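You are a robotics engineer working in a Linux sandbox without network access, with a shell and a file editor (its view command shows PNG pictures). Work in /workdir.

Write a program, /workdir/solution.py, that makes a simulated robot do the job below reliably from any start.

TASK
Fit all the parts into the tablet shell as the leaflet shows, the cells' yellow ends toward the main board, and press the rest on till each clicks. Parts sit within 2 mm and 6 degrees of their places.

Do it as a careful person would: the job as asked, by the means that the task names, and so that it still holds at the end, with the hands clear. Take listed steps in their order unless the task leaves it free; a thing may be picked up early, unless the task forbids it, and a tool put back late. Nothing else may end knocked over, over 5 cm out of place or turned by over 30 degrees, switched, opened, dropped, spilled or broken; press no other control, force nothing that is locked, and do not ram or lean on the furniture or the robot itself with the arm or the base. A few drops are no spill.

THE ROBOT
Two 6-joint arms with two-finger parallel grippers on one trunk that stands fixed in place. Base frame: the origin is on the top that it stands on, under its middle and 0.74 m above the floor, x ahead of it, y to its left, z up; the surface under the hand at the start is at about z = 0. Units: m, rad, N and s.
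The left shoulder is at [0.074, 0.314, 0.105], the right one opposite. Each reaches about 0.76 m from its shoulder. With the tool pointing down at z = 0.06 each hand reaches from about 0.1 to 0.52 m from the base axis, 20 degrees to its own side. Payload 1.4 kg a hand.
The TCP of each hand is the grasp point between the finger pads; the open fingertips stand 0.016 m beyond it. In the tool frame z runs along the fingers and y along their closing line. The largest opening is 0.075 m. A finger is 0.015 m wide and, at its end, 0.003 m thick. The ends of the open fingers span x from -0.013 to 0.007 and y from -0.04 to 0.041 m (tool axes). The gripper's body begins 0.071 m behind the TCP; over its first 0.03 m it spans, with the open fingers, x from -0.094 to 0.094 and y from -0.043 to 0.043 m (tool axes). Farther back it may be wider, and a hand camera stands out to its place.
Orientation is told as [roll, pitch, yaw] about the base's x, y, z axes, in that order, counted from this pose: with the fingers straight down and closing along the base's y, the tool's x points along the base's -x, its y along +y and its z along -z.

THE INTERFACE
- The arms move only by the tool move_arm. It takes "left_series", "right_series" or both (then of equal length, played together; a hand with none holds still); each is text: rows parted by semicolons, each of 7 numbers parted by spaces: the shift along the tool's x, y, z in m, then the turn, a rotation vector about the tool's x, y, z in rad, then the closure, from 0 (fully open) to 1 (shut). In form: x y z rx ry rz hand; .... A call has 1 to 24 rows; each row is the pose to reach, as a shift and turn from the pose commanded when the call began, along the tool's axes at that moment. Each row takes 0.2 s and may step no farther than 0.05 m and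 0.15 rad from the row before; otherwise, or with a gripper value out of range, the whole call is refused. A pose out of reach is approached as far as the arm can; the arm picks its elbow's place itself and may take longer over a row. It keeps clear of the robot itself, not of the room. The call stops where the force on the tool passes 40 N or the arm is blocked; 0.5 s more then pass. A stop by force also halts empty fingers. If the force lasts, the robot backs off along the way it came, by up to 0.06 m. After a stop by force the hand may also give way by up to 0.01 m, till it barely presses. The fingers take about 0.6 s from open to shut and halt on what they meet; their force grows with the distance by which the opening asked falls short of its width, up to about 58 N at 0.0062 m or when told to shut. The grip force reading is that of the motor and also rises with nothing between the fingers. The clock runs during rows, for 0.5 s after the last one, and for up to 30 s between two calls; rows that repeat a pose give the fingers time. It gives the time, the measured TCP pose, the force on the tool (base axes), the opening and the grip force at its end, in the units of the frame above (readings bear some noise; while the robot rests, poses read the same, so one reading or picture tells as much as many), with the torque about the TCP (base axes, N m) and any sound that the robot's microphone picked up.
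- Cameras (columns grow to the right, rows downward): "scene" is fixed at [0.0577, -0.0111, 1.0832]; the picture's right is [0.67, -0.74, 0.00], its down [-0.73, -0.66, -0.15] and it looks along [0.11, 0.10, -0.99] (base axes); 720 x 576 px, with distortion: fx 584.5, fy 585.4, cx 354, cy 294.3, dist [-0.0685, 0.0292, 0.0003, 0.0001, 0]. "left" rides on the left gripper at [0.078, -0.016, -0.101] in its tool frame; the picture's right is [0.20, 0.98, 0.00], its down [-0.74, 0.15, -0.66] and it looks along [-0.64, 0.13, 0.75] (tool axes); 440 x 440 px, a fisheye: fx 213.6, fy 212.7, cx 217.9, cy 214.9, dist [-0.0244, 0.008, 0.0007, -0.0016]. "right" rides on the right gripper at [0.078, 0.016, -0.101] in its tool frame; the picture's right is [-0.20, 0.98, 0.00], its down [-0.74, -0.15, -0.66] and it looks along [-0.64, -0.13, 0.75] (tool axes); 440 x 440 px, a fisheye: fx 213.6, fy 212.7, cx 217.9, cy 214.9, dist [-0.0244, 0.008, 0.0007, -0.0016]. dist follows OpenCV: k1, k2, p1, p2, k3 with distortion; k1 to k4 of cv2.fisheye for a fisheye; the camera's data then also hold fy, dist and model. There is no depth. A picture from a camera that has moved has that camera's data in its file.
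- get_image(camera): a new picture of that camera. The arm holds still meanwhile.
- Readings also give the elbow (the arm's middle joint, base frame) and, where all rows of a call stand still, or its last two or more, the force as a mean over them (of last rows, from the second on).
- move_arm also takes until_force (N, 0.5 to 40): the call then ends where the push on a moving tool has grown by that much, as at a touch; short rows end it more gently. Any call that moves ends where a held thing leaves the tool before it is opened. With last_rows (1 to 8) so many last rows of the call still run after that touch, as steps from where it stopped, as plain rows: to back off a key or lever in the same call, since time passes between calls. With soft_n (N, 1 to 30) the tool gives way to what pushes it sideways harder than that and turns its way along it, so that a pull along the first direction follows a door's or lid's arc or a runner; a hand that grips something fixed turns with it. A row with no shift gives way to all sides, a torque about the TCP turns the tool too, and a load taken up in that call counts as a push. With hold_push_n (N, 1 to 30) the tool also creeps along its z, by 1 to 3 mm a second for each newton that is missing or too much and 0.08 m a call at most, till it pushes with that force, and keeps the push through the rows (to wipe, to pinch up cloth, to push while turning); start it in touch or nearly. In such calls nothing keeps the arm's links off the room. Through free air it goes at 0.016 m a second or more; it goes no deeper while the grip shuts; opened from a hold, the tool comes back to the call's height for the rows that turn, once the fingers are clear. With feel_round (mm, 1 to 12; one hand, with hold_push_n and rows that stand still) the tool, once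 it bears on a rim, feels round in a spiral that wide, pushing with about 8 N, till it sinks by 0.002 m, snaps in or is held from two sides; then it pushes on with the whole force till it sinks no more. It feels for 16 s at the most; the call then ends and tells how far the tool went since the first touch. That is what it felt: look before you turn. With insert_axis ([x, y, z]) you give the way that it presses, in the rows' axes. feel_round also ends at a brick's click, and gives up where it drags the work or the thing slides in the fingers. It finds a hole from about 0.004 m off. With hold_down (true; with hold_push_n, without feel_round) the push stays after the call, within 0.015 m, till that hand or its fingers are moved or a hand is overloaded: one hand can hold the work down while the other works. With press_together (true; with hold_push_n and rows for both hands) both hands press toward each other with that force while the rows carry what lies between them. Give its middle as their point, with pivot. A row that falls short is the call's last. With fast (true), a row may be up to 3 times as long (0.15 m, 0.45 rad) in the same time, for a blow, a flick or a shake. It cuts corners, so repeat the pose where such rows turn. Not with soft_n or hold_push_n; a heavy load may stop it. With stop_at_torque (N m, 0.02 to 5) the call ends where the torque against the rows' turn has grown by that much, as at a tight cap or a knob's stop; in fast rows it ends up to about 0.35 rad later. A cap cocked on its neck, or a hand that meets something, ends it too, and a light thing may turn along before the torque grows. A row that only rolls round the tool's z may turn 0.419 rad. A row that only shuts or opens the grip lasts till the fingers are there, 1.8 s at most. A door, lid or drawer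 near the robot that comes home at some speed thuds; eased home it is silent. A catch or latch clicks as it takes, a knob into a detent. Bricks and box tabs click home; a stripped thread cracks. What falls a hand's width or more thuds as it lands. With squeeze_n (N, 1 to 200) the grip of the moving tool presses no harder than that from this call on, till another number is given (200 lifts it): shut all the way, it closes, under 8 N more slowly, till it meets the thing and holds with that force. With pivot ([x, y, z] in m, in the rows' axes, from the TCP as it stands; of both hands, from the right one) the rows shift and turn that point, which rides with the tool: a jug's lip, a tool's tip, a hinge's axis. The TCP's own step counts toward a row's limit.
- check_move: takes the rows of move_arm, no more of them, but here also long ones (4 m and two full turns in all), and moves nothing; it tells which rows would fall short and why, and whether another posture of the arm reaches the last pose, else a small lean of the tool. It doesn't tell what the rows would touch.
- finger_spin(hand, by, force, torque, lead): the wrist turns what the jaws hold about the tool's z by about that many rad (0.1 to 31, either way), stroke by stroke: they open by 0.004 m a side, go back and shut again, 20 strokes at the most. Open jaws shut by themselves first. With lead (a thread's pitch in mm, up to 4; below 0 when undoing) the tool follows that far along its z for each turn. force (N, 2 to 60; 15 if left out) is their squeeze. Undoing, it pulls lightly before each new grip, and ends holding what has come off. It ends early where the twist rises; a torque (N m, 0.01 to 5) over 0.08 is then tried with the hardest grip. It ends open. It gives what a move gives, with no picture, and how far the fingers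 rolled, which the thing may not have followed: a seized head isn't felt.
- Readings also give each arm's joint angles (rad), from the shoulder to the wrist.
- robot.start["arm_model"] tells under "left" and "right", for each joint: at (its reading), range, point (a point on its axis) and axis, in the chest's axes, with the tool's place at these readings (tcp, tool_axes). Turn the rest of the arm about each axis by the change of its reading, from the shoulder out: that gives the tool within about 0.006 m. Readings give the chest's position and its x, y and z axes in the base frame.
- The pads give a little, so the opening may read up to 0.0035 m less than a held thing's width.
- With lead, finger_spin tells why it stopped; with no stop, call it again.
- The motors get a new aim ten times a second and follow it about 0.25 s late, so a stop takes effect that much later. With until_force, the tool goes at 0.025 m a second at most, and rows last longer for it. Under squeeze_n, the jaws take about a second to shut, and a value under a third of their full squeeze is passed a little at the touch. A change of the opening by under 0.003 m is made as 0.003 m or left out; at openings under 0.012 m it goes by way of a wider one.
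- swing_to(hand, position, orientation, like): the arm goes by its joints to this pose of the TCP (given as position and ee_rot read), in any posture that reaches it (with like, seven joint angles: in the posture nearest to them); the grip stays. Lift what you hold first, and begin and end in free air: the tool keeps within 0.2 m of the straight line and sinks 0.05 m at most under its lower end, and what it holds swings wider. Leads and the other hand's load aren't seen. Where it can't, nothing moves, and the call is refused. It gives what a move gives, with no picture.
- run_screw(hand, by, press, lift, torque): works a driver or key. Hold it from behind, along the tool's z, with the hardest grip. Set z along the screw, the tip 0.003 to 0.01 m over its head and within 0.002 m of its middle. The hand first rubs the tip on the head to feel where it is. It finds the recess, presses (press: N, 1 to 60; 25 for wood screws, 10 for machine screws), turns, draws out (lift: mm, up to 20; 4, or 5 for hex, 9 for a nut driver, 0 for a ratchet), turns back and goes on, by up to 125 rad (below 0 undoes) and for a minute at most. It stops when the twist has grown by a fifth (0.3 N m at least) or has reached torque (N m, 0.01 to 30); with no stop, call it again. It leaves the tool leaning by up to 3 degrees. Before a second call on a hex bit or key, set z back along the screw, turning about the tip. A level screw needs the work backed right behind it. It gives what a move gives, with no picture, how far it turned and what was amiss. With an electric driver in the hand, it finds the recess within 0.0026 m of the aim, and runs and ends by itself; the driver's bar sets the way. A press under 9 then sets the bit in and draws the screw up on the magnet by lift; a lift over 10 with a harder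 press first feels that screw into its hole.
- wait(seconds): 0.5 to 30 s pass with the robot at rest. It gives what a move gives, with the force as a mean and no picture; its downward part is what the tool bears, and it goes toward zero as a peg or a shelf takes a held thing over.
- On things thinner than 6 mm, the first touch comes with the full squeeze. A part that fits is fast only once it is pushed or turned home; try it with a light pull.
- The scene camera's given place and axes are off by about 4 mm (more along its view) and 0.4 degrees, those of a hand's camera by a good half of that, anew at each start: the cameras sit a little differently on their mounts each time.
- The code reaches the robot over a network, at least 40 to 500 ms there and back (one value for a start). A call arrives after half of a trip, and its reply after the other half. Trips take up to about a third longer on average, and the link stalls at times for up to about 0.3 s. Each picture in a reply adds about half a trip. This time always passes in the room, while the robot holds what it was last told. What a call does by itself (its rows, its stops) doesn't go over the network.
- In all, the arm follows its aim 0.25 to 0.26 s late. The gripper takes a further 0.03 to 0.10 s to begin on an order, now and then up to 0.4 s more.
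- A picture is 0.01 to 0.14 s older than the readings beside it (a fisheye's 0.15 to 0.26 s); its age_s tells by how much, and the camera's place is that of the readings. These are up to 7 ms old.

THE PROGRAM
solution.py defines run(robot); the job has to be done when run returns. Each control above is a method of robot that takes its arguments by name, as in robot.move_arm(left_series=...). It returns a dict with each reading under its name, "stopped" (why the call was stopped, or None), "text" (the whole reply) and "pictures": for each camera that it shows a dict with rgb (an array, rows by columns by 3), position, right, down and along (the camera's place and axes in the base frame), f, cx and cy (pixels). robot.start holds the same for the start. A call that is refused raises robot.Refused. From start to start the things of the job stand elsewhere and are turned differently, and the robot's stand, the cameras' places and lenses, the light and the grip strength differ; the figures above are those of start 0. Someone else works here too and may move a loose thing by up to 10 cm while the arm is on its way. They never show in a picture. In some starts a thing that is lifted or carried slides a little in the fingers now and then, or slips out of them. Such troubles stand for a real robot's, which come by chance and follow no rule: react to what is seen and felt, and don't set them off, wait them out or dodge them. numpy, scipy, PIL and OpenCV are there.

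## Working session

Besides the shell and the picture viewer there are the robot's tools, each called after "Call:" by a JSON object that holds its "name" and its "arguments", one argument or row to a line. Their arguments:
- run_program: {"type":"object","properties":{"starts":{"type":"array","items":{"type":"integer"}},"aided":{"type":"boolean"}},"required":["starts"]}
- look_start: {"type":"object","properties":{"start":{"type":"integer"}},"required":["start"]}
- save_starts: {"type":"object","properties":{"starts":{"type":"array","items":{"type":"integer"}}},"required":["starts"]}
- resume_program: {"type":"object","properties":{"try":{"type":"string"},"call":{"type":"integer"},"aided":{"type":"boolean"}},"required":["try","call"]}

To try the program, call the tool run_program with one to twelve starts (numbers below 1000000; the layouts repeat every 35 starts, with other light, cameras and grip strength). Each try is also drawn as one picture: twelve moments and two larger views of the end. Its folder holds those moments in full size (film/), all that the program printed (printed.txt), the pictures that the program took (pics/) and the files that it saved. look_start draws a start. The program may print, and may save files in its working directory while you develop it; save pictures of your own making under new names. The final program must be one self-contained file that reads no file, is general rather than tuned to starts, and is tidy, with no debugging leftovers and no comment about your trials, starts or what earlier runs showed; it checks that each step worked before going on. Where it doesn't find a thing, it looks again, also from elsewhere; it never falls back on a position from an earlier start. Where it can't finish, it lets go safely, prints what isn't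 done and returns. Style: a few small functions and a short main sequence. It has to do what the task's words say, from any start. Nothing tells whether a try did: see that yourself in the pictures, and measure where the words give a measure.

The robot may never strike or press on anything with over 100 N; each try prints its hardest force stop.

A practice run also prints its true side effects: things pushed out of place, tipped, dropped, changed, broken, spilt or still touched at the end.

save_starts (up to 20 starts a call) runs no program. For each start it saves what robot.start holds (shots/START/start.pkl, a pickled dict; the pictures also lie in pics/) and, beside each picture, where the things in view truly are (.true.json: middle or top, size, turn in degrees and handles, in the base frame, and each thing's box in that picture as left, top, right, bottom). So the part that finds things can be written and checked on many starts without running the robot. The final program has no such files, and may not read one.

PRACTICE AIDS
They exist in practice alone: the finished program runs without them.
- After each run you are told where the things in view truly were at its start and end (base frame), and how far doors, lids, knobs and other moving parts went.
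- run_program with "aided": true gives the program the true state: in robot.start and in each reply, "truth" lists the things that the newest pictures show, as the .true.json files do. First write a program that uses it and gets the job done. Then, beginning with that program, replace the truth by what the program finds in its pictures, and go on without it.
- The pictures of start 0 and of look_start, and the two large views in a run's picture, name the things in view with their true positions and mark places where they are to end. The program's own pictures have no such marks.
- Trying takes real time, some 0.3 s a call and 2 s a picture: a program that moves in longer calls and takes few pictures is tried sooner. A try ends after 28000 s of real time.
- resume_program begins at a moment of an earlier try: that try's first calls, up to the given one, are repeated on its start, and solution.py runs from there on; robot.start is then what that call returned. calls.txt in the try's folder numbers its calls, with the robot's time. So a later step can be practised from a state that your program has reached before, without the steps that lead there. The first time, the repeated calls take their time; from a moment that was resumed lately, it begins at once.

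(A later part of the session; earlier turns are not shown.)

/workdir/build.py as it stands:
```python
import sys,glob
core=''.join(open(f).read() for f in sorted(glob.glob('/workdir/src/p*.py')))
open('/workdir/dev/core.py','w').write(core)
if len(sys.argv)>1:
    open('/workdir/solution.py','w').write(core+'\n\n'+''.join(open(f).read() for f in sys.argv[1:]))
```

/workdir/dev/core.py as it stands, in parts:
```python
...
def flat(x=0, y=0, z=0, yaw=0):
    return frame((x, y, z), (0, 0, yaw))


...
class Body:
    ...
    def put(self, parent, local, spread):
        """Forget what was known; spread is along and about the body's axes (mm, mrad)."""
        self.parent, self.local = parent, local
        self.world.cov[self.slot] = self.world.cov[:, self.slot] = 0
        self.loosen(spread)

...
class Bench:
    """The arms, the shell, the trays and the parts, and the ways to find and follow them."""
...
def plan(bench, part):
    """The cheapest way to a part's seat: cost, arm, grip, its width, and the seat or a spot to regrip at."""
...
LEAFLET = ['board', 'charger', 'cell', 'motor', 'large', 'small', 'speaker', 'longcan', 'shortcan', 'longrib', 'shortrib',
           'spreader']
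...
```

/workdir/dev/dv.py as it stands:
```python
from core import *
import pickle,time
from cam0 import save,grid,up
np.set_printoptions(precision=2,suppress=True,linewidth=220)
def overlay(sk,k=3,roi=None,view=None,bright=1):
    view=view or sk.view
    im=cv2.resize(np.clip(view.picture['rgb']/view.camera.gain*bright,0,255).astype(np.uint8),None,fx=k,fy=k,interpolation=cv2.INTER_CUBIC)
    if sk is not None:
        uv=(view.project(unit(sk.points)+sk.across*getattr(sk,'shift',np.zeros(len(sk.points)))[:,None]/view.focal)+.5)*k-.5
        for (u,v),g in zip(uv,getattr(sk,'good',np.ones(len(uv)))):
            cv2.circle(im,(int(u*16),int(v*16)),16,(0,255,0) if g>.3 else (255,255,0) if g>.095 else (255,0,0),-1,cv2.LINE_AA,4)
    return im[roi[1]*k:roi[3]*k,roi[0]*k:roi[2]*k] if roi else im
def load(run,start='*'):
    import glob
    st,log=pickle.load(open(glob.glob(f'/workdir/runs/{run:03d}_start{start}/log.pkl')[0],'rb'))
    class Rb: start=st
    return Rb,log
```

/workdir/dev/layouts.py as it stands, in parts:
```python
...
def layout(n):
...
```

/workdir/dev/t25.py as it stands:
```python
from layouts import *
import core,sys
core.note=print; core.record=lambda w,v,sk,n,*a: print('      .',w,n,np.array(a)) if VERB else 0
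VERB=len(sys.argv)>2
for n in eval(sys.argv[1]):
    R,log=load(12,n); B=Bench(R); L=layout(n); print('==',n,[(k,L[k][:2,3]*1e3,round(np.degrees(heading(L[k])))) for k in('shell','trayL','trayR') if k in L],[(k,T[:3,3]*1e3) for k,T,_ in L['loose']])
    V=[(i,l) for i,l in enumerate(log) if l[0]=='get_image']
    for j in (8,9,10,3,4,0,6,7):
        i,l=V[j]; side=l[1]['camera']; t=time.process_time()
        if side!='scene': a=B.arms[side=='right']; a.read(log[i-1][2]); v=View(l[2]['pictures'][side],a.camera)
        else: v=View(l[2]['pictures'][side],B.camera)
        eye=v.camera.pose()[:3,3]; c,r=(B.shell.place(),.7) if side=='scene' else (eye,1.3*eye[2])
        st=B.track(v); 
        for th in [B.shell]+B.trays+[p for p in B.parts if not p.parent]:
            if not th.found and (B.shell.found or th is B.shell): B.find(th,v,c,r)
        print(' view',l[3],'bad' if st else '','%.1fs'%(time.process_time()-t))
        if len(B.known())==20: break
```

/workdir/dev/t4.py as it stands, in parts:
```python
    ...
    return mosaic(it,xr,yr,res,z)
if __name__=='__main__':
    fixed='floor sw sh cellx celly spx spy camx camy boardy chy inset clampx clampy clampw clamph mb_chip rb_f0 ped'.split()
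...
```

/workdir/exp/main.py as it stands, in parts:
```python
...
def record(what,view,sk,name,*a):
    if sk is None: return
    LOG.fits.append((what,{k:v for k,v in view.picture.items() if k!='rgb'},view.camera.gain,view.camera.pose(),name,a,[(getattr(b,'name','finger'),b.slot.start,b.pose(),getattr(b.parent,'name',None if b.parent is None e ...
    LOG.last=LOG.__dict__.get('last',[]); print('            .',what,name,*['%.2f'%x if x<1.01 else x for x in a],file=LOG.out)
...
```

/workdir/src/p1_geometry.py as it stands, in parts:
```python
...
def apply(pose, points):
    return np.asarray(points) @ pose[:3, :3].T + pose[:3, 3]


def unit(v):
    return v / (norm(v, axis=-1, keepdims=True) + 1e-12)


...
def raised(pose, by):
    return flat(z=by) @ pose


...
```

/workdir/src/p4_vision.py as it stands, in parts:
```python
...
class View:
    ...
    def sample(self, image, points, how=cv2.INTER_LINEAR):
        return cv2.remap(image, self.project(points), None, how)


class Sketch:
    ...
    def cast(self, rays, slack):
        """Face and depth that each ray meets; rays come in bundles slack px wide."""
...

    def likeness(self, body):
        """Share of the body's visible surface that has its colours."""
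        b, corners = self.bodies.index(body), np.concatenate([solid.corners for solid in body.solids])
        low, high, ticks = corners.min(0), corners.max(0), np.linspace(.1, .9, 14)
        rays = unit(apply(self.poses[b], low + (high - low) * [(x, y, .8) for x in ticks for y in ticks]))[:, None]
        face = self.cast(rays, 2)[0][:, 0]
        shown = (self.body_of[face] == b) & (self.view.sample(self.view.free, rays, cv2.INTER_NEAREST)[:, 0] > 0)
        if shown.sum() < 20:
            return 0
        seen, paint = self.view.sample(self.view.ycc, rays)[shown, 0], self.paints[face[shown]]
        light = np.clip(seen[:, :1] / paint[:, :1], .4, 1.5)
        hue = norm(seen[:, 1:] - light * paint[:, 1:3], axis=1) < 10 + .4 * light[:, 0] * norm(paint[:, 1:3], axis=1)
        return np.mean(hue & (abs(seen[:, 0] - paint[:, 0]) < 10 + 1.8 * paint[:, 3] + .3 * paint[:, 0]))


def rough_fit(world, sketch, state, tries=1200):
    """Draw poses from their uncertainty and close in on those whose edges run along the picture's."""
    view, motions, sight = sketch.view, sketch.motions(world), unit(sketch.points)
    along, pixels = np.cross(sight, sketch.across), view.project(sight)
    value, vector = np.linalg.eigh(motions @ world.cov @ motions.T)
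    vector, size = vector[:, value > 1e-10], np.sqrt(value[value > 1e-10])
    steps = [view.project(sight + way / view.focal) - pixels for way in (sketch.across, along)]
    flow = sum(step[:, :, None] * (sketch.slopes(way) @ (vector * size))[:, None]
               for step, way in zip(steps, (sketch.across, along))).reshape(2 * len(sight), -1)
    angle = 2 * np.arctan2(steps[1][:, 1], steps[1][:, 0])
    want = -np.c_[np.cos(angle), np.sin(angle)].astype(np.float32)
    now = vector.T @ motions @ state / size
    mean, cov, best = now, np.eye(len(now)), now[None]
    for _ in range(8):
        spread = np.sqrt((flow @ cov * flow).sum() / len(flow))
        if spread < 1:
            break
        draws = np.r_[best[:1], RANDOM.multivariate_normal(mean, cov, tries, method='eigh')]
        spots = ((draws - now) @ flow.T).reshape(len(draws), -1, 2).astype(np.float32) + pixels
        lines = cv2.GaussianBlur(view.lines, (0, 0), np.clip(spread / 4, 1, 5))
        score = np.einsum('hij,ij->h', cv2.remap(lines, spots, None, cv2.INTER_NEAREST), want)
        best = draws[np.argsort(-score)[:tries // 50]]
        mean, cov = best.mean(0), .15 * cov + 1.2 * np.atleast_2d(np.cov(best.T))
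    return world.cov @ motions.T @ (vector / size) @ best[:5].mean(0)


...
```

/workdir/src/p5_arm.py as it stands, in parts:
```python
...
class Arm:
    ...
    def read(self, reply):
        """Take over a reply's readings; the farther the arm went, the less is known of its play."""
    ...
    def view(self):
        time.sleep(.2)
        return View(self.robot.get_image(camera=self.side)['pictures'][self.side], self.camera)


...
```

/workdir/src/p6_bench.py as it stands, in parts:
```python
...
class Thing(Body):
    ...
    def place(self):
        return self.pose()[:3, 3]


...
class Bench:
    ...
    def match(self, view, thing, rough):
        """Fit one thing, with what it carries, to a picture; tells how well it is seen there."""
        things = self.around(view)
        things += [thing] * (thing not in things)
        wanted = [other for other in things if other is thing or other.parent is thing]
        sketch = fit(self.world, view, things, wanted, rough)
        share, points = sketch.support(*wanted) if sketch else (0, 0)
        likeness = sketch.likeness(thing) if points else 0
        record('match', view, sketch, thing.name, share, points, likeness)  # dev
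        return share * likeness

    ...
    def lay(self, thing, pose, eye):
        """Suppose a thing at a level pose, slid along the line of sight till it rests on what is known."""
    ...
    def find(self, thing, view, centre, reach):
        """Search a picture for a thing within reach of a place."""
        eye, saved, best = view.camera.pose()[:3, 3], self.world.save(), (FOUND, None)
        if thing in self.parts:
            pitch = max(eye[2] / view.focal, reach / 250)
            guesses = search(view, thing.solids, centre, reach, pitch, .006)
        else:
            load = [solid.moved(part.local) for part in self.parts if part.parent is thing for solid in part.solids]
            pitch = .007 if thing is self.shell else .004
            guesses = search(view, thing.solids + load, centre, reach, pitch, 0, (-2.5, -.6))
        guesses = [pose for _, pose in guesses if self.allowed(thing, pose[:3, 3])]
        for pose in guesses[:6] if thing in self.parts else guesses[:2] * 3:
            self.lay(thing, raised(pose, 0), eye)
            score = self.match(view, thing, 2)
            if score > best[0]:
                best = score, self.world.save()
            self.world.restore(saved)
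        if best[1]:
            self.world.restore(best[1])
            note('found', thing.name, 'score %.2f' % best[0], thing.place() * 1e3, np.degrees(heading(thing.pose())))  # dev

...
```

```bash
cd /workdir && python3 - <<'E'
import re
p='src/p4_vision.py'; s=open(p).read()
a=s.index("    def likeness(self, body):"); b=s.index("def rough_fit")
s=s[:a]+'''    def likeness(self, body):
        """How much of the body's visible surface, and of its worst large patch, has its colours."""
        b, corners = self.bodies.index(body), np.concatenate([solid.corners for solid in body.solids])
        low, high, ticks = corners.min(0), corners.max(0), np.linspace(.05, .95, 20)
        rays = unit(apply(self.poses[b], low + (high - low) * [(x, y, .8) for x in ticks for y in ticks]))[:, None]
        face = self.cast(rays, 2)[0][:, 0]
        shown = (self.body_of[face] == b) & (self.view.sample(self.view.free, rays, cv2.INTER_NEAREST)[:, 0] > 0)
        self.shown = shown.mean()
        if shown.sum() < 30:
            return 0
        seen, face = self.view.sample(self.view.ycc, rays)[shown, 0], face[shown]
        paint = self.paints[face]
        light = np.clip(seen[:, :1] / paint[:, :1], .4, 1.5)
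        hue = norm(seen[:, 1:] - light * paint[:, 1:3], axis=1) < 10 + .4 * light[:, 0] * norm(paint[:, 1:3], axis=1)
        alike = hue & (abs(seen[:, 0] - paint[:, 0]) < 10 + 1.8 * paint[:, 3] + .3 * paint[:, 0])
        count = np.bincount(face)
        worst = min((np.bincount(face, alike) / np.maximum(count, 1))[count >= 16], default=1)
        return alike.mean() * min(1, .2 + 2 * worst)


'''+s[b:]
open(p,'w').write(s)
p='src/p6_bench.py'; s=open(p).read()
s=s.replace("pitch = max(eye[2] / view.focal, reach / 250)","pitch = max(eye[2] / view.focal, thing.radius / 18)")
s=s.replace("record('match', view, sketch, thing.name, share, points, likeness)","record('match', view, sketch, thing.name, share, points, likeness, sketch.shown if points else 0, *thing.place()[:2] * 1e3)")
s=s.replace("self.lay(thing, raised(pose, 0), eye)","self.lay(thing, pose, eye)")
open(p,'w').write(s)
E
python3 build.py && cd dev && (python3 t25.py "[35,37,41]" v > /tmp/a.txt &  python3 t25.py "[46,54,58]" v > /tmp/b.txt; wait; cat /tmp/a.txt /tmp/b.txt | awk '/match (cell|board)/{gsub(/[\[\]]/," "); if ($4*$6>0.3) print; next} /match|track/{next} {print}' | cut -c1-220)
```

```text
== 35 [('shell', array([324.,  90.]), -90), ('trayL', array([263.31, 372.39]), -96), ('trayR', array([ 313.91, -202.26]), -108)] [('cell', array([433.,  47.,   0.])), ('cell', array([334., 469.,   7.])), ('board', array(
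 view ('right', 0, 0)  2.8s
found shell score 0.87 [316.8   80.28   0.02] -89.84125365380443
found trayR score 0.78 [ 315.53 -211.05    0.11] -107.80206796508917
      . match board     0.98  147.      0.78    0.86  171.7  -252.41 
      . match board     0.89   73.      0.76    0.58  155.18 -290.12 
found board score 0.76 [ 171.7  -252.41    2.4 ] 61.45191358968541
 view ('right', 0.5, 0)  11.5s
      . match cell    0.95  41.     0.7    0.84 436.7   37.7  
found cell score 0.67 [436.7   37.7    4.78] 117.55292265956909
 view ('right', 0.95, 0)  5.8s
      . match cell    0.7   66.     0.76   1.   348.01 470.86 
found cell score 0.53 [348.01 470.86   5.02] -51.62387997372693
 view ('left', 0, 0)  4.2s
found trayL score 0.89 [263.74 369.52   0.06] -95.63820004488986
 view ('left', 0.5, 0)  3.6s
== 37 [('shell', array([ 312., -160.]), -90), ('trayR', array([ 301.36, -411.9 ]), -87)] [('cell', array([534., 239.,   0.])), ('cell', array([167., -95.,   0.])), ('board', array([ 166., -223.,    0.]))]
found shell score 0.91 [ 299.16 -104.35    0.01] -84.54462823074518
found trayR score 0.83 [ 312.29 -405.43   -0.15] -81.91493730700391
      . match board     0.96  156.      0.41    1.    160.8  -231.52 
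 view ('right', 0, 0)  13.5s
found trayL score 0.78 [233.14 188.83  -0.03] -97.41666605693686
      . match cell    0.86  78.     0.81   1.   158.06 -91.13 
found cell score 0.70 [158.06 -91.13   0.79] 65.40006888001369
      . match board     0.98  150.      0.84    1.    164.42 -219.31 
      . match board     0.73   96.      0.78    0.65  135.03 -247.09 
found board score 0.83 [ 164.42 -219.31   -0.19] -135.67909762868334
 view ('right', 0.5, 0)  6.8s
 view ('right', 0.95, 0)  2.1s
      . match cell    0.9   57.     0.87   0.99 511.19 257.51 
found cell score 0.78 [511.19 257.51   3.96] -25.99892828577779
 view ('left', 0, 0)  2.3s
== 41 [('shell', array([ 208., -406.]), -90), ('trayL', array([ 235., -155.]), -90), ('trayR', array([ 145.57, -705.86]), -98)] [('cell', array([229.,  -8.,   0.])), ('cell', array([ -44., -344.,    0.])), ('board', arra
found shell score 0.90 [ 209.33 -406.32   -0.02] -92.18010950667355
found trayL score 0.91 [ 238.3  -152.67   -0.06] -92.0158104253339
      . match cell    0.95  55.     0.84   0.8  234.96 -10.43 
found cell score 0.79 [234.96 -10.43   5.53] 104.00898964420547
 view ('right', 0, 0)  13.4s
      . match board     0.5    45.      0.63    0.15  181.18 -280.35 
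 view ('right', 0.5, 0)  5.4s
 view ('right', 0.95, 0)  5.2s
      . match board    0.48  92.     0.67   1.   421.35  49.26 
 view ('left', 0, 0)  4.6s
      . match board    0.49  86.     0.69   0.97 448.26  35.41 
 view ('left', 0.5, 0)  4.2s
found trayR score 0.88 [ 136.98 -706.05   -0.12] -97.85166342209205
      . match cell     0.99   66.      0.88    1.    -52.53 -343.99 
found cell score 0.87 [ -52.53 -343.99    4.27] -173.34543612053542
      . match board     0.99   96.      0.73    1.     44.34 -449.31 
found board score 0.73 [  44.34 -449.31    5.27] 141.5321171047658
 view park  8.1s
== 46 [('shell', array([ 300., -214.]), -90), ('trayL', array([231.9,  76.7]), -101), ('trayR', array([ 257.24, -469.69]), -93)] [('cell', array([418., 173.,   0.])), ('cell', array([367.,  75.,   7.])), ('board', array(
found shell score 0.90 [ 314.96 -209.17    0.02] -87.84831137085588
found trayR score 0.78 [ 267.08 -469.7    -0.38] -91.48095822014838
      . match cell    0.69  35.     0.57   0.81 352.04  73.2  
      . match cell    0.69  35.     0.57   0.81 351.99  73.1  
      . match board     0.96  121.      0.83    0.98  149.59 -449.25 
      . match board     0.81   66.      0.75    0.54  123.66 -482.2  
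found board score 0.79 [ 149.59 -449.25    8.35] 48.988117303002035
 view ('right', 0, 0)  12.5s
found trayL score 0.83 [233.54  76.26   0.03] -100.60055534423783
      . match cell    0.89  63.     0.76   1.   372.95  78.61 
      . match cell     0.61   17.      0.74    0.14  305.87 -170.74 
found cell score 0.67 [372.95  78.61   4.85] 71.72594641118033
      . match cell    0.86  13.     0.39   0.13 409.43  55.21 
 view ('right', 0.5, 0)  5.4s
      . match cell    0.86  62.     0.74   1.   417.27 167.04 
found cell score 0.63 [417.27 167.04   5.68] -91.90222504693415
 view ('right', 0.95, 0)  2.3s
== 54 [('shell', array([ 316., -410.]), -90), ('trayL', array([ 257.31, -128.2 ]), -55), ('trayR', array([ 335.91, -703.72]), -114)] [('cell', array([471., -74.,   0.])), ('cell', array([125., -99.,   4.])), ('board', ar
found shell score 0.86 [ 320.15 -405.82   -0.02] -84.90962986610519
found trayL score 0.93 [ 235.08 -131.02   -0.22] -50.259793221670776
found trayR score 0.61 [ 365.27 -695.2     0.11] -109.53128443975723
      . match cell    0.94  82.     0.72   1.   438.53 -59.22 
found cell score 0.68 [438.53 -59.22   5.  ] 167.73057962785057
      . match board     0.95  118.      0.8     1.    116.28 -470.31 
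found board score 0.76 [ 116.28 -470.31    2.78] -67.2982633840978
 view ('right', 0, 0)  13.1s
      . match cell     0.92   84.      0.86    1.    100.12 -100.64 
      . match cell    0.71  23.     0.8    0.62 545.9   99.3  
found cell score 0.79 [ 100.12 -100.64    2.04] -175.2794237954039
 view ('right', 0.5, 0)  2.7s
== 58 [('shell', array([312.,  90.]), -90), ('trayL', array([337.78, 387.91]), -81), ('trayR', array([ 274.82, -159.55]), -88)] [('cell', array([427., 201.,   4.])), ('cell', array([442.,  65.,   0.])), ('board', array([
 view ('right', 0, 0)  2.2s
found shell score 0.86 [298.1   97.21  -0.01] -85.8436087897897
found trayR score 0.78 [ 276.21 -155.2    -0.04] -83.9759837667256
 view ('right', 0.5, 0)  13.4s
      . match cell    0.92  58.     0.57   0.97 423.46  75.49 
      . match cell    0.81  31.     0.57   0.85 406.95 212.89 
found cell score 0.52 [423.46  75.49   5.02] 83.84163319519062
      . match cell    0.81  31.     0.57   0.85 406.78 212.82 
found cell score 0.46 [406.78 212.82   5.7 ] -135.4822690176979
      . match board     0.99  162.      0.9     1.    154.66 -124.01 
found board score 0.89 [ 154.66 -124.01    4.05] 85.4433448171296
 view ('right', 0.95, 0)  7.0s
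 view ('left', 0, 0)  2.1s
found trayL score 0.79 [328.14 394.11   0.1 ] -80.39320414104193
 view ('left', 0.5, 0)  3.1s
```

```bash
cd /workdir/dev && cat > t26.py <<'E'
from layouts import *
import core,sys
core.note=print; core.record=lambda *a:0
def bench(n):
    class R: start=pickle.load(open(f'/workdir/shots/{n}/start.pkl','rb'))
    B=Bench(R); L=layout(n)
    if n==2: L['shell']=flat(.312,-.11,0,-np.pi/2)
    for th in [B.shell]+B.trays:
        T=L.get(th.name)
        if T is None: T=flat(.25,L['shell'][1,3]+(.29 if th.name=='trayL' else -.29),0,-np.pi/2)
        B.lay(th,T,None)
    loose=list(L['loose'])
    for p in B.parts:
        if not p.parent:
            c=[l for l in loose if l[0]==p.name]
            if c:
                loose=[l for l in loose if l is not c[0]]; T=c[0][1].copy(); T[2,3]=max(0,T[2,3]); p.put(None,T,[0]*6); p.found=True
    return B
if __name__=='__main__':
  for n in eval(sys.argv[1]):
    B=bench(n); out=[]; t=time.process_time()
    for name in LEAFLET:
        for part in [p for p in B.parts if p.name==name and p.found]:
            s=name[:7]+':'
            for it in range(3):
                cost,*way=plan(B,part)
                if cost==np.inf: s+='INF'; break
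                arm,grip,width,mark,target=way; lean=np.arccos(-grip[2,2])
                s+='%s%.0f'%(arm.side[0].upper(),cost)+('/%.1f'%lean if lean>.01 else '')
                part.put(B.shell,target,[0]*6)
                if target[2,3]: part.seat=target; break
                s+='>'
            out.append(s)
    print(n,'%.0fs'%(time.process_time()-t),' '.join(out),flush=True)
E
export OMP_NUM_THREADS=1 OPENBLAS_NUM_THREADS=1; (timeout 550 python3 t26.py "range(0,35,4)" > /tmp/a.txt 2>&1 & timeout 550 python3 t26.py "[1,3,5,6,15,19,22,14]" > /tmp/b.txt 2>&1; wait; cat /tmp/a.txt /tmp/b.txt)
```

```text
0 5s board:R7/0.1>L2 charger:R4>R3/0.1 cell:L4 cell:L2 motor:L1 large:L2/0.1 small:L6/0.3>L1 speaker:L1 speaker:L1 speaker:L1 speaker:L2/0.1 longcan:R4/0.3 shortca:R3/0.2 longrib:R2/0.1 shortri:R2/0.1 shortri:R7/0.3 spreade:R4/0.2
4 2s board:R7>L2 charger:R3/0.1 cell:L2 cell:R2 motor:L1 large:L1 small:L3/0.2 speaker:L1 speaker:L1 speaker:L2/0.1 speaker:L3/0.3 longcan:R2 shortca:R1 longrib:R1 shortri:R1 shortri:R2/0.1 spreade:R2
8 1s board:R2 charger:R2 cell:L4/0.2 cell:R2 motor:R1 large:R1 small:R1 speaker:L2/0.1 speaker:R1 speaker:R1 speaker:R1 longcan:R1 shortca:R1 longrib:R1 shortri:R1 shortri:R1 spreade:R2
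12 4s board:L1 charger:R4>L3 cell:L5>R2 cell:L2/0.1 motor:L1 large:L1 small:L1 speaker:L1 speaker:L1 speaker:L1 speaker:L1 longcan:L4/0.3 shortca:L2/0.1 longrib:R2/0.1 shortri:R2 shortri:R5/0.3 spreade:R3/0.2
16 2s board:R8/0.1 charger:R2 cell:R2 cell:L3/0.1 motor:R1 large:R1 small:R1 speaker:R1 speaker:R1 speaker:R1 speaker:R1 longcan:R1 shortca:R1 longrib:R1 shortri:R1 shortri:R1 spreade:R2
20 2s board:R7/0.4 charger:R3/0.1 cell:R2 cell:R3 motor:R1 large:R1 small:R1 speaker:R1 speaker:R1 speaker:R1 speaker:R1 longcan:R1 shortca:R1 longrib:R2/0.1 shortri:R1 shortri:R1 spreade:R2
24 3s board:L6/0.1 charger:R4>L3 cell:R2 motor:L1 large:L1 small:L1 speaker:L1 speaker:L1 speaker:L1 speaker:L1 longcan:L3/0.2 shortca:L2 longrib:R2/0.1 shortri:R2 shortri:L7/0.3 spreade:R3/0.2
28 2s board:R2 charger:R3 cell:L3/0.2 cell:R2 motor:L9/0.3 large:L4/0.2 small:L3/0.2 speaker:L1 speaker:L1 speaker:L2/0.1 speaker:L3/0.3 longcan:R2 shortca:R1 longrib:R1 shortri:R1 shortri:R2/0.1 spreade:R2
32 1s board:R2 charger:R3/0.1 cell:R2 cell:R2 motor:R1 large:R1 small:R2/0.1 speaker:R1 speaker:R1 speaker:R1 speaker:R1 longcan:R2/0.1 shortca:R1 longrib:R6/0.4 shortri:R1 shortri:R2/0.1 spreade:R3/0.1
1 1s board:R4 charger:R2 cell:L2 cell:R2/0.1 motor:L1 large:L1 small:L3/0.2 speaker:L1 speaker:L1 speaker:L2/0.1 speaker:L3/0.3 longcan:R2 shortca:R1 longrib:R1 shortri:R1 shortri:R1 spreade:R2
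3 3s board:L3/0.1 charger:R4>R3 cell:L2 cell:L2 motor:L1 large:L1 small:L4/0.1 speaker:L1 speaker:L1 speaker:L1 speaker:L1 longcan:L4/0.3 shortca:L2/0.1 longrib:R2/0.1 shortri:R2 shortri:R4/0.3 spreade:R3/0.2
5 2s board:R2 charger:R3 cell:R2 cell:R2/0.1 motor:R1 large:R1 small:R1 speaker:R1 speaker:R1 speaker:R1 speaker:R1 longcan:R3/0.2 shortca:R1 longrib:R8/0.5 shortri:R1 shortri:R3/0.2 spreade:R3/0.1
6 2s board:R4 charger:R4>R3/0.1 cell:R2 cell:R14/0.3>R2 motor:R3/0.2 large:R1 small:R3/0.2 speaker:R1 speaker:R1 speaker:R1 speaker:R11/0.1 longcan:R1 shortca:R1 longrib:R3/0.2 shortri:R1 shortri:R1 spreade:R2
15 2s board:R2 charger:R2 cell:R2 cell:L3/0.2 motor:R1 large:R1 small:R1 speaker:L2/0.1 speaker:R2/0.1 speaker:R1 speaker:R1 longcan:R1 shortca:R1 longrib:R1 shortri:R1 shortri:R1 spreade:R2
19 1s board:R2 charger:R3 cell:R2/0.1 cell:R2 motor:R1 large:R1 small:R1 speaker:R1 speaker:R1 speaker:R1 speaker:R1 longcan:R3/0.2 shortca:R1 longrib:R6/0.4 shortri:R1 shortri:R2/0.1 spreade:R3
22 3s board:L1 charger:R4>R3/0.1 cell:L2 cell:L2 motor:L1 large:L1 small:L1 speaker:L1 speaker:L1 speaker:L1 speaker:L2/0.1 longcan:R4/0.3 shortca:L3/0.2 longrib:R2/0.1 shortri:R2/0.1 shortri:R4/0.3 spreade:R4/0.2
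14 2s board:R3/0.1 charger:R10/0.2 cell:R2 cell:R2 motor:R1 large:R1 small:R1 speaker:R1 speaker:R1 speaker:R1 speaker:R1 longcan:R1 shortca:R1 longrib:R1 shortri:R1 shortri:R1 spreade:R2
```

```bash
cd /workdir && python3 build.py exp/main.py
```

```text
(no output)
```

Call:
{"name": "run_program", "arguments": {
  "starts": [43,36],
  "aided": true
}}

```text
start 43: the program ran to its end; ended at 429 s after 244 calls; force stops 0; side effects: none; picture: runs/013_start43/film.png
truly, at the start (base frame, m): battery cell middle [0.306, 0.221, 0.006], turned -41.0 degrees; battery cell middle [0.098, 0.093, 0.002], turned -120.0 degrees; main board middle [0.297, -0.656, 0.002], turned 53.0 degrees; short ribbon middle [0.235, -0.47, 0.013], turned -90.0 degrees; short ribbon middle [0.235, -0.514, 0.013], turned -90.0 degrees; speaker box middle [0.319, 0.1, 0.015], turned -93.0 degrees; speaker box middle [0.316, 0.056, 0.015], turned -93.0 degrees; speaker box middle [0.314, 0.012, 0.015], turned -93.0 degrees; speaker box middle [0.311, -0.032, 0.015], turned -93.0 degrees; large camera middle [0.245, 0.038, 0.015], turned -93.0 degrees; small camera middle [0.242, -0.012, 0.015], turned -93.0 degrees; vibration motor middle [0.248, 0.088, 0.014], turned -93.0 degrees; charging board middle [0.235, -0.404, 0.014], turned 90.0 degrees; long ribbon middle [0.37, -0.517, 0.013], turned -90.0 degrees; long shield can middle [0.303, -0.456, 0.013], turned -90.0 degrees; short shield can middle [0.303, -0.396, 0.013], turned -90.0 degrees
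truly, at the end (base frame, m): battery cell middle [0.299, -0.25, 0.021], turned -90.0 degrees; battery cell middle [0.301, -0.17, 0.02], turned -90.0 degrees; main board middle [0.363, -0.21, 0.021], turned -90.0 degrees; short ribbon middle [0.235, -0.47, 0.013], turned -90.0 degrees; short ribbon middle [0.235, -0.514, 0.013], turned -90.0 degrees; speaker box middle [0.319, 0.1, 0.015], turned -93.0 degrees; speaker box middle [0.316, 0.056, 0.015], turned -93.0 degrees; speaker box middle [0.314, 0.012, 0.015], turned -93.0 degrees; speaker box middle [0.311, -0.032, 0.015], turned -93.0 degrees; small camera middle [0.242, -0.012, 0.015], turned -93.0 degrees; vibration motor middle [0.248, 0.088, 0.014], turned -93.0 degrees; charging board middle [0.248, -0.21, 0.02], turned -90.0 degrees; long ribbon middle [0.37, -0.517, 0.013], turned -90.0 degrees; long shield can middle [0.303, -0.456, 0.013], turned -90.0 degrees; short shield can middle [0.303, -0.396, 0.013], turned -90.0 degrees; copper heat spreader middle [0.353, -0.426, 0.013], turned -90.0 degrees
Not done: not found: motor

start 36: the program ran to its end; ended at 555 s after 356 calls; force stops 0; side effects: none; picture: runs/013_start36/film.png
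truly, at the start (base frame, m): battery cell middle [0.285, 0.42, 0.006], turned -137.0 degrees; battery cell middle [0.139, -0.042, 0.002], turned 135.0 degrees; main board middle [0.17, -0.222, 0.002], turned -104.0 degrees; short ribbon middle [0.262, -0.29, 0.013], turned -88.0 degrees; short ribbon middle [0.264, -0.334, 0.013], turned -88.0 degrees; speaker box middle [0.32, 0.311, 0.015], turned -90.0 degrees; speaker box middle [0.32, 0.267, 0.015], turned -90.0 degrees; speaker box middle [0.32, 0.223, 0.015], turned -90.0 degrees; speaker box middle [0.32, 0.179, 0.015], turned -90.0 degrees; large camera middle [0.25, 0.245, 0.015], turned -90.0 degrees; small camera middle [0.25, 0.195, 0.015], turned -90.0 degrees; vibration motor middle [0.25, 0.295, 0.014], turned -90.0 degrees; charging board middle [0.259, -0.224, 0.014], turned 92.0 degrees; long ribbon middle [0.399, -0.332, 0.013], turned -88.0 degrees; long shield can middle [0.329, -0.274, 0.013], turned -88.0 degrees; short shield can middle [0.327, -0.214, 0.013], turned -88.0 degrees
truly, at the end (base frame, m): battery cell middle [0.299, 0.03, 0.021], turned -90.0 degrees; battery cell middle [0.301, -0.05, 0.02], turned -90.0 degrees; main board middle [0.363, -0.01, 0.021], turned -90.0 degrees; short ribbon middle [0.262, -0.29, 0.013], turned -88.0 degrees; short ribbon middle [0.263, -0.334, 0.013], turned -88.0 degrees; speaker box middle [0.32, 0.311, 0.015], turned -90.0 degrees; speaker box middle [0.32, 0.267, 0.015], turned -90.0 degrees; speaker box middle [0.32, 0.223, 0.015], turned -90.0 degrees; speaker box middle [0.32, 0.179, 0.015], turned -90.0 degrees; large camera middle [0.365, 0.06, 0.021], turned -93.0 degrees; small camera middle [0.384, -0.094, 0.022], turned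 170.0 degrees; vibration motor middle [0.315, 0.089, 0.02], turned -90.0 degrees; charging board middle [0.248, -0.01, 0.02], turned -89.0 degrees; long ribbon middle [0.398, -0.332, 0.013], turned -88.0 degrees; long shield can middle [0.329, -0.274, 0.013], turned -88.0 degrees; short shield can middle [0.326, -0.214, 0.013], turned -88.0 degrees
Not done: small does not stay in its seat
```

```bash
cd /workdir && sed -e 's/  */ /g' runs/013_start43/log.txt | awk '/^ \. /{printf "%s", $0; next} {printf "\n%s", $0}' | sed -e 's/ \. track /|T /g; s/ \. match /|M /g' | cut -c1-210 | head -120
```

```text
|T shell 0.00 0.00|M shell 0.96 824 0.91 0.99 316.54787283468465 -213.13|M shell 0.96 824 0.91 0.99 319.62406028670625 -248.49|M shell 0.96 824 0.91 0.99 316.53837269554367 -213.13|M shell 0.96 824 0.91 0.99 31
 7 5 found shell score 0.88 [ 316.55 -213.13 0.01] -92.56786542481625|T shell 0.95 856|M trayL 0.90 352 0.98 0.85 343.1730596468271 25.863932498832703|M trayL 0.11 165 1.00 0.99 601.7817181772853 -508.34|M tray
 9 7 found trayL score 0.88 [343.17 25.86 -0.08] -95.5765181884475|M trayR 0.84 140 0.97 0.50 310.0934313873126 -456.34|M trayR 0.20 127 1.00 0.91 619.5217532602073 -671.01|M trayR 0.84 140 0.97 0.50 310.095223
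 9 7 found trayR score 0.83 [ 310.1 -456.34 -0.19] -92.19413625597333|M cell 0.45 82 0.02 1.00 416.31526170394557 50.751102013304674|M cell 0.54 73 0.11 1.00 308.3402442622469 -173.75|M cell 0.27 87 0.06 1.00 3
 12 18 found cell score 0.83 [304.13 221.37 1.98] -40.86229725923381|M cell 0.46 81 0.03 1.00 529.0550478062654 339.81290462035986|M cell 0.55 70 0.06 1.00 537.4898925274166 249.5873357946772|M cell 0.39 78 0.0
 15 25 found board score 0.72 [ 306.1 -652.23 2.84] 54.56673402403358|T shell 0.78 480|M cell 0.76 74 0.86 1.00 99.05266732930447 98.57062819472996|M cell 0.45 52 0.16 0.91 496.2681154754511 454.4324630842963|M
 16 25 found cell score 0.65 [99.05 98.57 5.68] -119.12493786386682
 16 25 PART board 0
 16 25 plan 1.3 right [ 0. 0. -0. 0. 0. 0.] (np.float64(0.0), np.float64(0.0)) [ 0. 48. 19.3]|T trayR 0.71 95|M board 0.92 208 0.71 1.00 301.785017667254 -654.33|T trayR 0.74 98|M board 0.87 230 0.85 1.00 302.1
 21 36 miss [ 1.92 1.97 2. -25.7 -4.03 6.49]|T trayR 0.74 97|M board 0.90 235 0.81 1.00 302.146597652004 -654.68
 23 37 miss [ -0.03 0.71 2.48 -14.08 -0.04 -0.82]|T trayR 0.73 96|M board 0.83 237 0.87 1.00 302.0083066473632 -654.75
 25 39 miss [-0.73 -0.18 -3.43 -1.36 -2.15 -0.39]|T trayR 0.74 95|M board 0.85 237 0.83 1.00 301.76620090230216 -654.86
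 27 40 miss [-0.71 -0.17 -3.49 -0.27 -0.07 -0.12]|T trayR 0.72 96|M board 0.84 237 0.85 1.00 301.8392508084367 -654.93
 29 41 miss [-0.8 -0.19 -3.41 -1.73 -0.16 -1.18]
 30 43 closed 0.0314 [-0.8 0. -3.41 0. 0. 0. ]|T shell 0.95 788|M board 0.85 229 0.90 1.00 368.11061825117895 -207.63
 34 52 in hand [ -0.8 -0.19 -0.72 -12.11 -10.93 6.38] release 0.0033|T shell 0.97 819|M board 0.83 231 0.91 1.00 365.54559653511376 -206.66
 36 53 miss [-1.33 -2.51 -2.55 -7.93 -4.72 4.29]|T shell 0.96 814|M board 0.86 231 0.90 1.00 368.7852418095919 -208.10
 38 55 miss [ 0.12 0.73 0.61 -1.88 -0.5 0.3 ]|T shell 0.96 819|M board 0.81 231 0.93 1.00 368.4096034685117 -208.32
 40 56 miss [ 0.31 0.36 -0.35 -1.27 0.64 -0.12]|T shell 0.97 830|M board 0.89 221 0.89 1.00 368.0802125888999 -208.35
 43 59 laid [ 0.34 0.05 0.63 -15.18 -7.91 -0.44]|T shell 0.98 768|M board 0.89 175 0.90 0.67 368.036003735461 -208.29
 47 64 miss [-1.07 0.57 -0.12 -1.72 -0.26 1.81]
 48 67 press (0, 0) 12 [-0.2 -2.2 12.6] [] None
 49 69 press (0, 0) 21 [-2.8 -3.8 18.6] ['snap'] None|T shell 0.98 791|M board 0.87 177 0.90 0.73 367.93974531789024 -208.07
 52 71 DONE board [ 0.06 -0.09 -0.23 -0.81 -1.85 0.77]
 52 71 PART charger 0
 52 71 plan 2.5 right [ 0. 0. -0. 0. 0. 3.14] (np.float64(2.0), np.float64(0.0)) [ 0. -67. 18.]|T shell 0.91 245|M charger 0.83 94 0.74 1.00 239.89225229915857 -402.75|T shell 0.90 220|M charger 0.65 102 0.82 1
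 57 76 miss [ 0.77 -0.38 0.89 9.36 15.05 -1.13]|T shell 0.89 229|M charger 0.65 110 0.84 1.00 239.87335356259715 -402.99
 59 78 miss [ 0.94 -0.18 0.15 8.58 12.05 0.67]
 60 80 closed 0.0155 [-0.9 0. 0.16 0. 0. 0. ]|T shell 0.97 699|M charger 0.44 96 0.88 0.98 253.8828298671464 -208.43
 64 89 in hand [ 0.77 -0.46 3.17 -54.63 19.54 3138.46] release 0.007962534778702096|T shell 0.97 654|M charger 0.39 96 0.90 0.97 252.91702350823059 -209.10
 66 90 miss [ 0.37 -0.01 -0.04 -3.22 11.81 -3.4 ]|T shell 0.97 645|M charger 0.45 96 0.90 0.98 252.35074813540226 -209.33
 68 92 miss [ 0.55 -0.58 -0.19 -1.78 12.34 -0.79]|T shell 0.97 640|M charger 0.53 95 0.89 0.98 252.33353884168102 -210.02
 70 93 miss [ 1.24 -0.62 -0.88 -0.79 0.68 1.28]|T shell 0.97 642|M charger 0.48 95 0.89 0.98 253.1255192592874 -208.75
 72 95 miss [-0.03 0.2 -0.5 0.87 4.14 -0.52]|T shell 0.96 709|M charger 0.55 99 0.82 1.00 253.3298293534891 -208.22
 75 97 laid [-0.64 0.32 1.66 1.53 29.56 16.68]|T shell 0.98 642|M charger 0.59 93 0.75 0.81 253.51269092844726 -208.23
 79 101 miss [ 0.04 0.31 -0.78 -1.04 1.48 -3.4 ]
 80 104 press (-9, 0) 12 [-2.1 2.6 12.1] ['snap'] None|T shell 0.97 715|M charger 0.71 95 0.70 0.98 253.23566575473876 -208.76
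 83 106 DONE charger [-0.08 0.17 0.13 -1.19 3.77 0.62]
 83 106 PART cell 0
 83 106 plan 1.6 right [0. 0. 0. 0. 0. 3.14] (np.float64(2.0), np.float64(0.0)) [-40. -14. 18.]|T trayL 0.77 180|M cell 0.96 79 0.89 1.00 101.91349982053785 94.0202471145896
 85 109 plan 1.6 right [0. 0. 0. 0. 0. 3.14] (np.float64(2.0), np.float64(0.0)) [-40. -14. 18.]|T trayL 0.81 177|M cell 0.96 81 0.90 1.00 102.77795825595037 94.40691171793407|T trayL 0.62 185|M cell 0.83 88 0.9
 90 113 miss [ 0.77 -0.51 0.91 30.87 -29.85 -1.5 ]|T trayL 0.59 172|M cell 0.79 91 0.92 1.00 102.73447775108282 95.3488038383471
 92 115 miss [-0.38 -0.29 -2.76 -3.86 -4.44 -2.65]|T trayL 0.60 171|M cell 0.84 91 0.92 1.00 102.51623274206399 95.45064284800007
 94 116 miss [-0.43 -0.26 -3.05 -8.96 -9.16 3.95]|T trayL 0.62 170|M cell 0.90 91 0.92 1.00 102.5603510188241 95.55019244596838
 96 117 miss [ -0.15 -0.28 -3.11 -12.04 -2.47 5.29]
 97 119 closed 0.0653 [ 0.16 -0. -3.12 0. 0. 0. ]|T shell 0.96 579|M cell 0.86 90 0.96 1.00 305.4258309279809 -166.65
 100 123 in hand [ -0.7 -0.71 -3.13 -2.35 17.78 3137.95] release 0.0033|T shell 0.99 592|M cell 0.78 91 0.95 1.00 305.6968998069314 -167.25
 102 125 miss [-0.87 -0.25 0.88 3.87 0.57 0.93]|T shell 0.96 586|M cell 0.78 91 0.96 1.00 306.0834656286704 -168.02
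 104 126 miss [-0.08 0.17 0.08 2.5 7.1 1.8 ]|T shell 0.99 597|M cell 0.95 72 0.93 1.00 306.3916174259706 -167.35
 107 129 laid [ -0.77 0.49 -1.16 -11.54 4.24 4.81]|T shell 0.98 599|M cell 0.93 72 0.93 1.00 306.2238819451072 -167.79
 108 129 DONE cell [-0.3 0.34 -0.72 -5.63 -3.47 1.4 ]
 108 129 PART cell 0
 108 129 plan 4.7 left [0. 0. 0. 0. 0. 1.57] (np.float64(1.0), np.float64(0.0)) [-120. -139.96 0. ]|T trayL 0.96 66|M cell 0.96 75 0.94 1.00 308.08495730022867 224.0778669848976|T trayL 0.92 38|M cell 0.98 88 0
 115 142 miss [ 2.15 -0.03 -0.51 -10.42 13.73 1.78]|T trayL 0.95 37|M cell 0.98 89 0.96 1.00 307.88333643825354 224.4844905628615
 117 144 miss [ 1.31 -0.34 0.32 -3.42 7.07 0.63]|T trayL 0.97 31|M cell 0.87 92 0.98 1.00 307.83355499457355 224.5245310880465
 119 145 miss [ 0.78 0.33 0.49 -0.72 6.48 -1.96]
 120 147 closed 0.0545 [0. 0.77 0.5 0. 0. 0. ]|T shell 0.61 344|M cell 0.90 91 0.98 1.00 195.89419358689437 -77.65
 123 151 in hand [ 0.05 0.16 0.75 5.45 -11.3 -1574.36] release 0.0033|T shell 0.71 329|M cell 0.87 90 0.98 1.00 179.38753010143392 -84.42
 125 153 miss [-2.61 1.55 1.54 5.11 12.97 3.98]|T shell 0.75 315|M cell 0.87 90 0.98 1.00 175.7412909103737 -84.28
 127 154 miss [-2.85 -1.86 2.3 -2.75 8.97 1.41]|T shell 0.77 321|M cell 0.90 90 0.98 1.00 176.34657031370352 -85.59
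 129 156 miss [-1.61 -1.15 1.99 -0.97 -0.63 -6.56]|T shell 0.80 309|M cell 0.91 91 0.98 1.00 176.7296448008282 -87.93
 131 157 miss [ 0.72 -0.76 -1.19 -3.6 0.75 -5.05]|T shell 0.90 330|M cell 0.96 83 0.95 1.00 172.40878881730237 -84.27
 134 159 PART cell 1
 134 159 plan 1.7 right [0. 0. 0. 0. 0. 1.57] (np.float64(1.0), np.float64(0.0)) [ 40. -14. 18.]|T shell 0.89 225|M cell 0.99 74 0.86 1.00 172.32076650213605 -84.67|T shell 0.86 170|M cell 0.99 85 0.91 1.00 172
 140 169 miss [-0.02 0.1 -1.09 -2.13 1.56 -2.11]|T shell 0.86 127|M cell 0.98 90 0.94 1.00 172.28251626601406 -84.51
 142 170 miss [-0.03 -0.82 -1.72 0.52 3.26 0.14]|T shell 0.85 128|M cell 0.96 90 0.93 1.00 172.22490664533478 -84.52
 144 172 miss [-0.02 -0.82 -1.71 -0.1 4.62 0. ]|T shell 0.84 127|M cell 0.96 90 0.94 1.00 172.20828157917697 -84.51
 146 173 miss [-0.03 -0.83 -1.66 -0.21 5.19 0.17]
 147 175 closed 0.0545 [-0. -0.03 -1.66 0. 0. 0. ]|T shell 0.97 701|M cell 0.91 88 0.95 1.00 302.7983541122006 -244.99
 150 179 in hand [ -0.61 -0.4 -1.44 -0.87 -1.81 -1568.27] release 0.0033|T shell 0.94 737|M cell 0.90 88 0.96 1.00 304.7019338323373 -246.58
 152 180 miss [ 0.33 -0.41 -0.8 -3.65 -3.46 -2.25]|T shell 0.96 724|M cell 0.89 88 0.93 1.00 304.7904543428496 -246.18
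 154 182 miss [-0.05 -0.32 -1.1 -2.19 1.2 1.08]|T shell 0.96 733|M cell 0.99 79 0.88 1.00 304.33622644449713 -246.64
 157 184 laid [ 0.39 -0.79 -0.56 -46.83 0.51 -2.76]|T shell 0.96 733|M cell 0.97 78 0.89 1.00 304.6515953123849 -246.60
 158 184 DONE cell [ 0.36 -0.49 -0.91 -25.34 0.14 -1.26]
 158 184 PART motor 0
 158 184 plan 1.2 right [ 0. 0. -0. 0. 0. 1.57] (np.float64(1.0), np.float64(0.0)) [-99. 0. 18.]|T shell 0.72 464|M motor 0.96 24 0.21 0.93 248.69104900005885 91.08219531139316|M motor 0.96 24 0.21 0.93 248.690
 160 188 PART motor 1|T shell 0.84 223|M motor 0.45 21 0.05 0.89 243.25896258560473 92.21208928153929|M motor 0.13 22 0.03 0.92 248.41430165852577 44.62183720009986|M motor 0.46 23 0.02 0.92 243.67069307197244 
 244 429 END cpu 80.295528452
```

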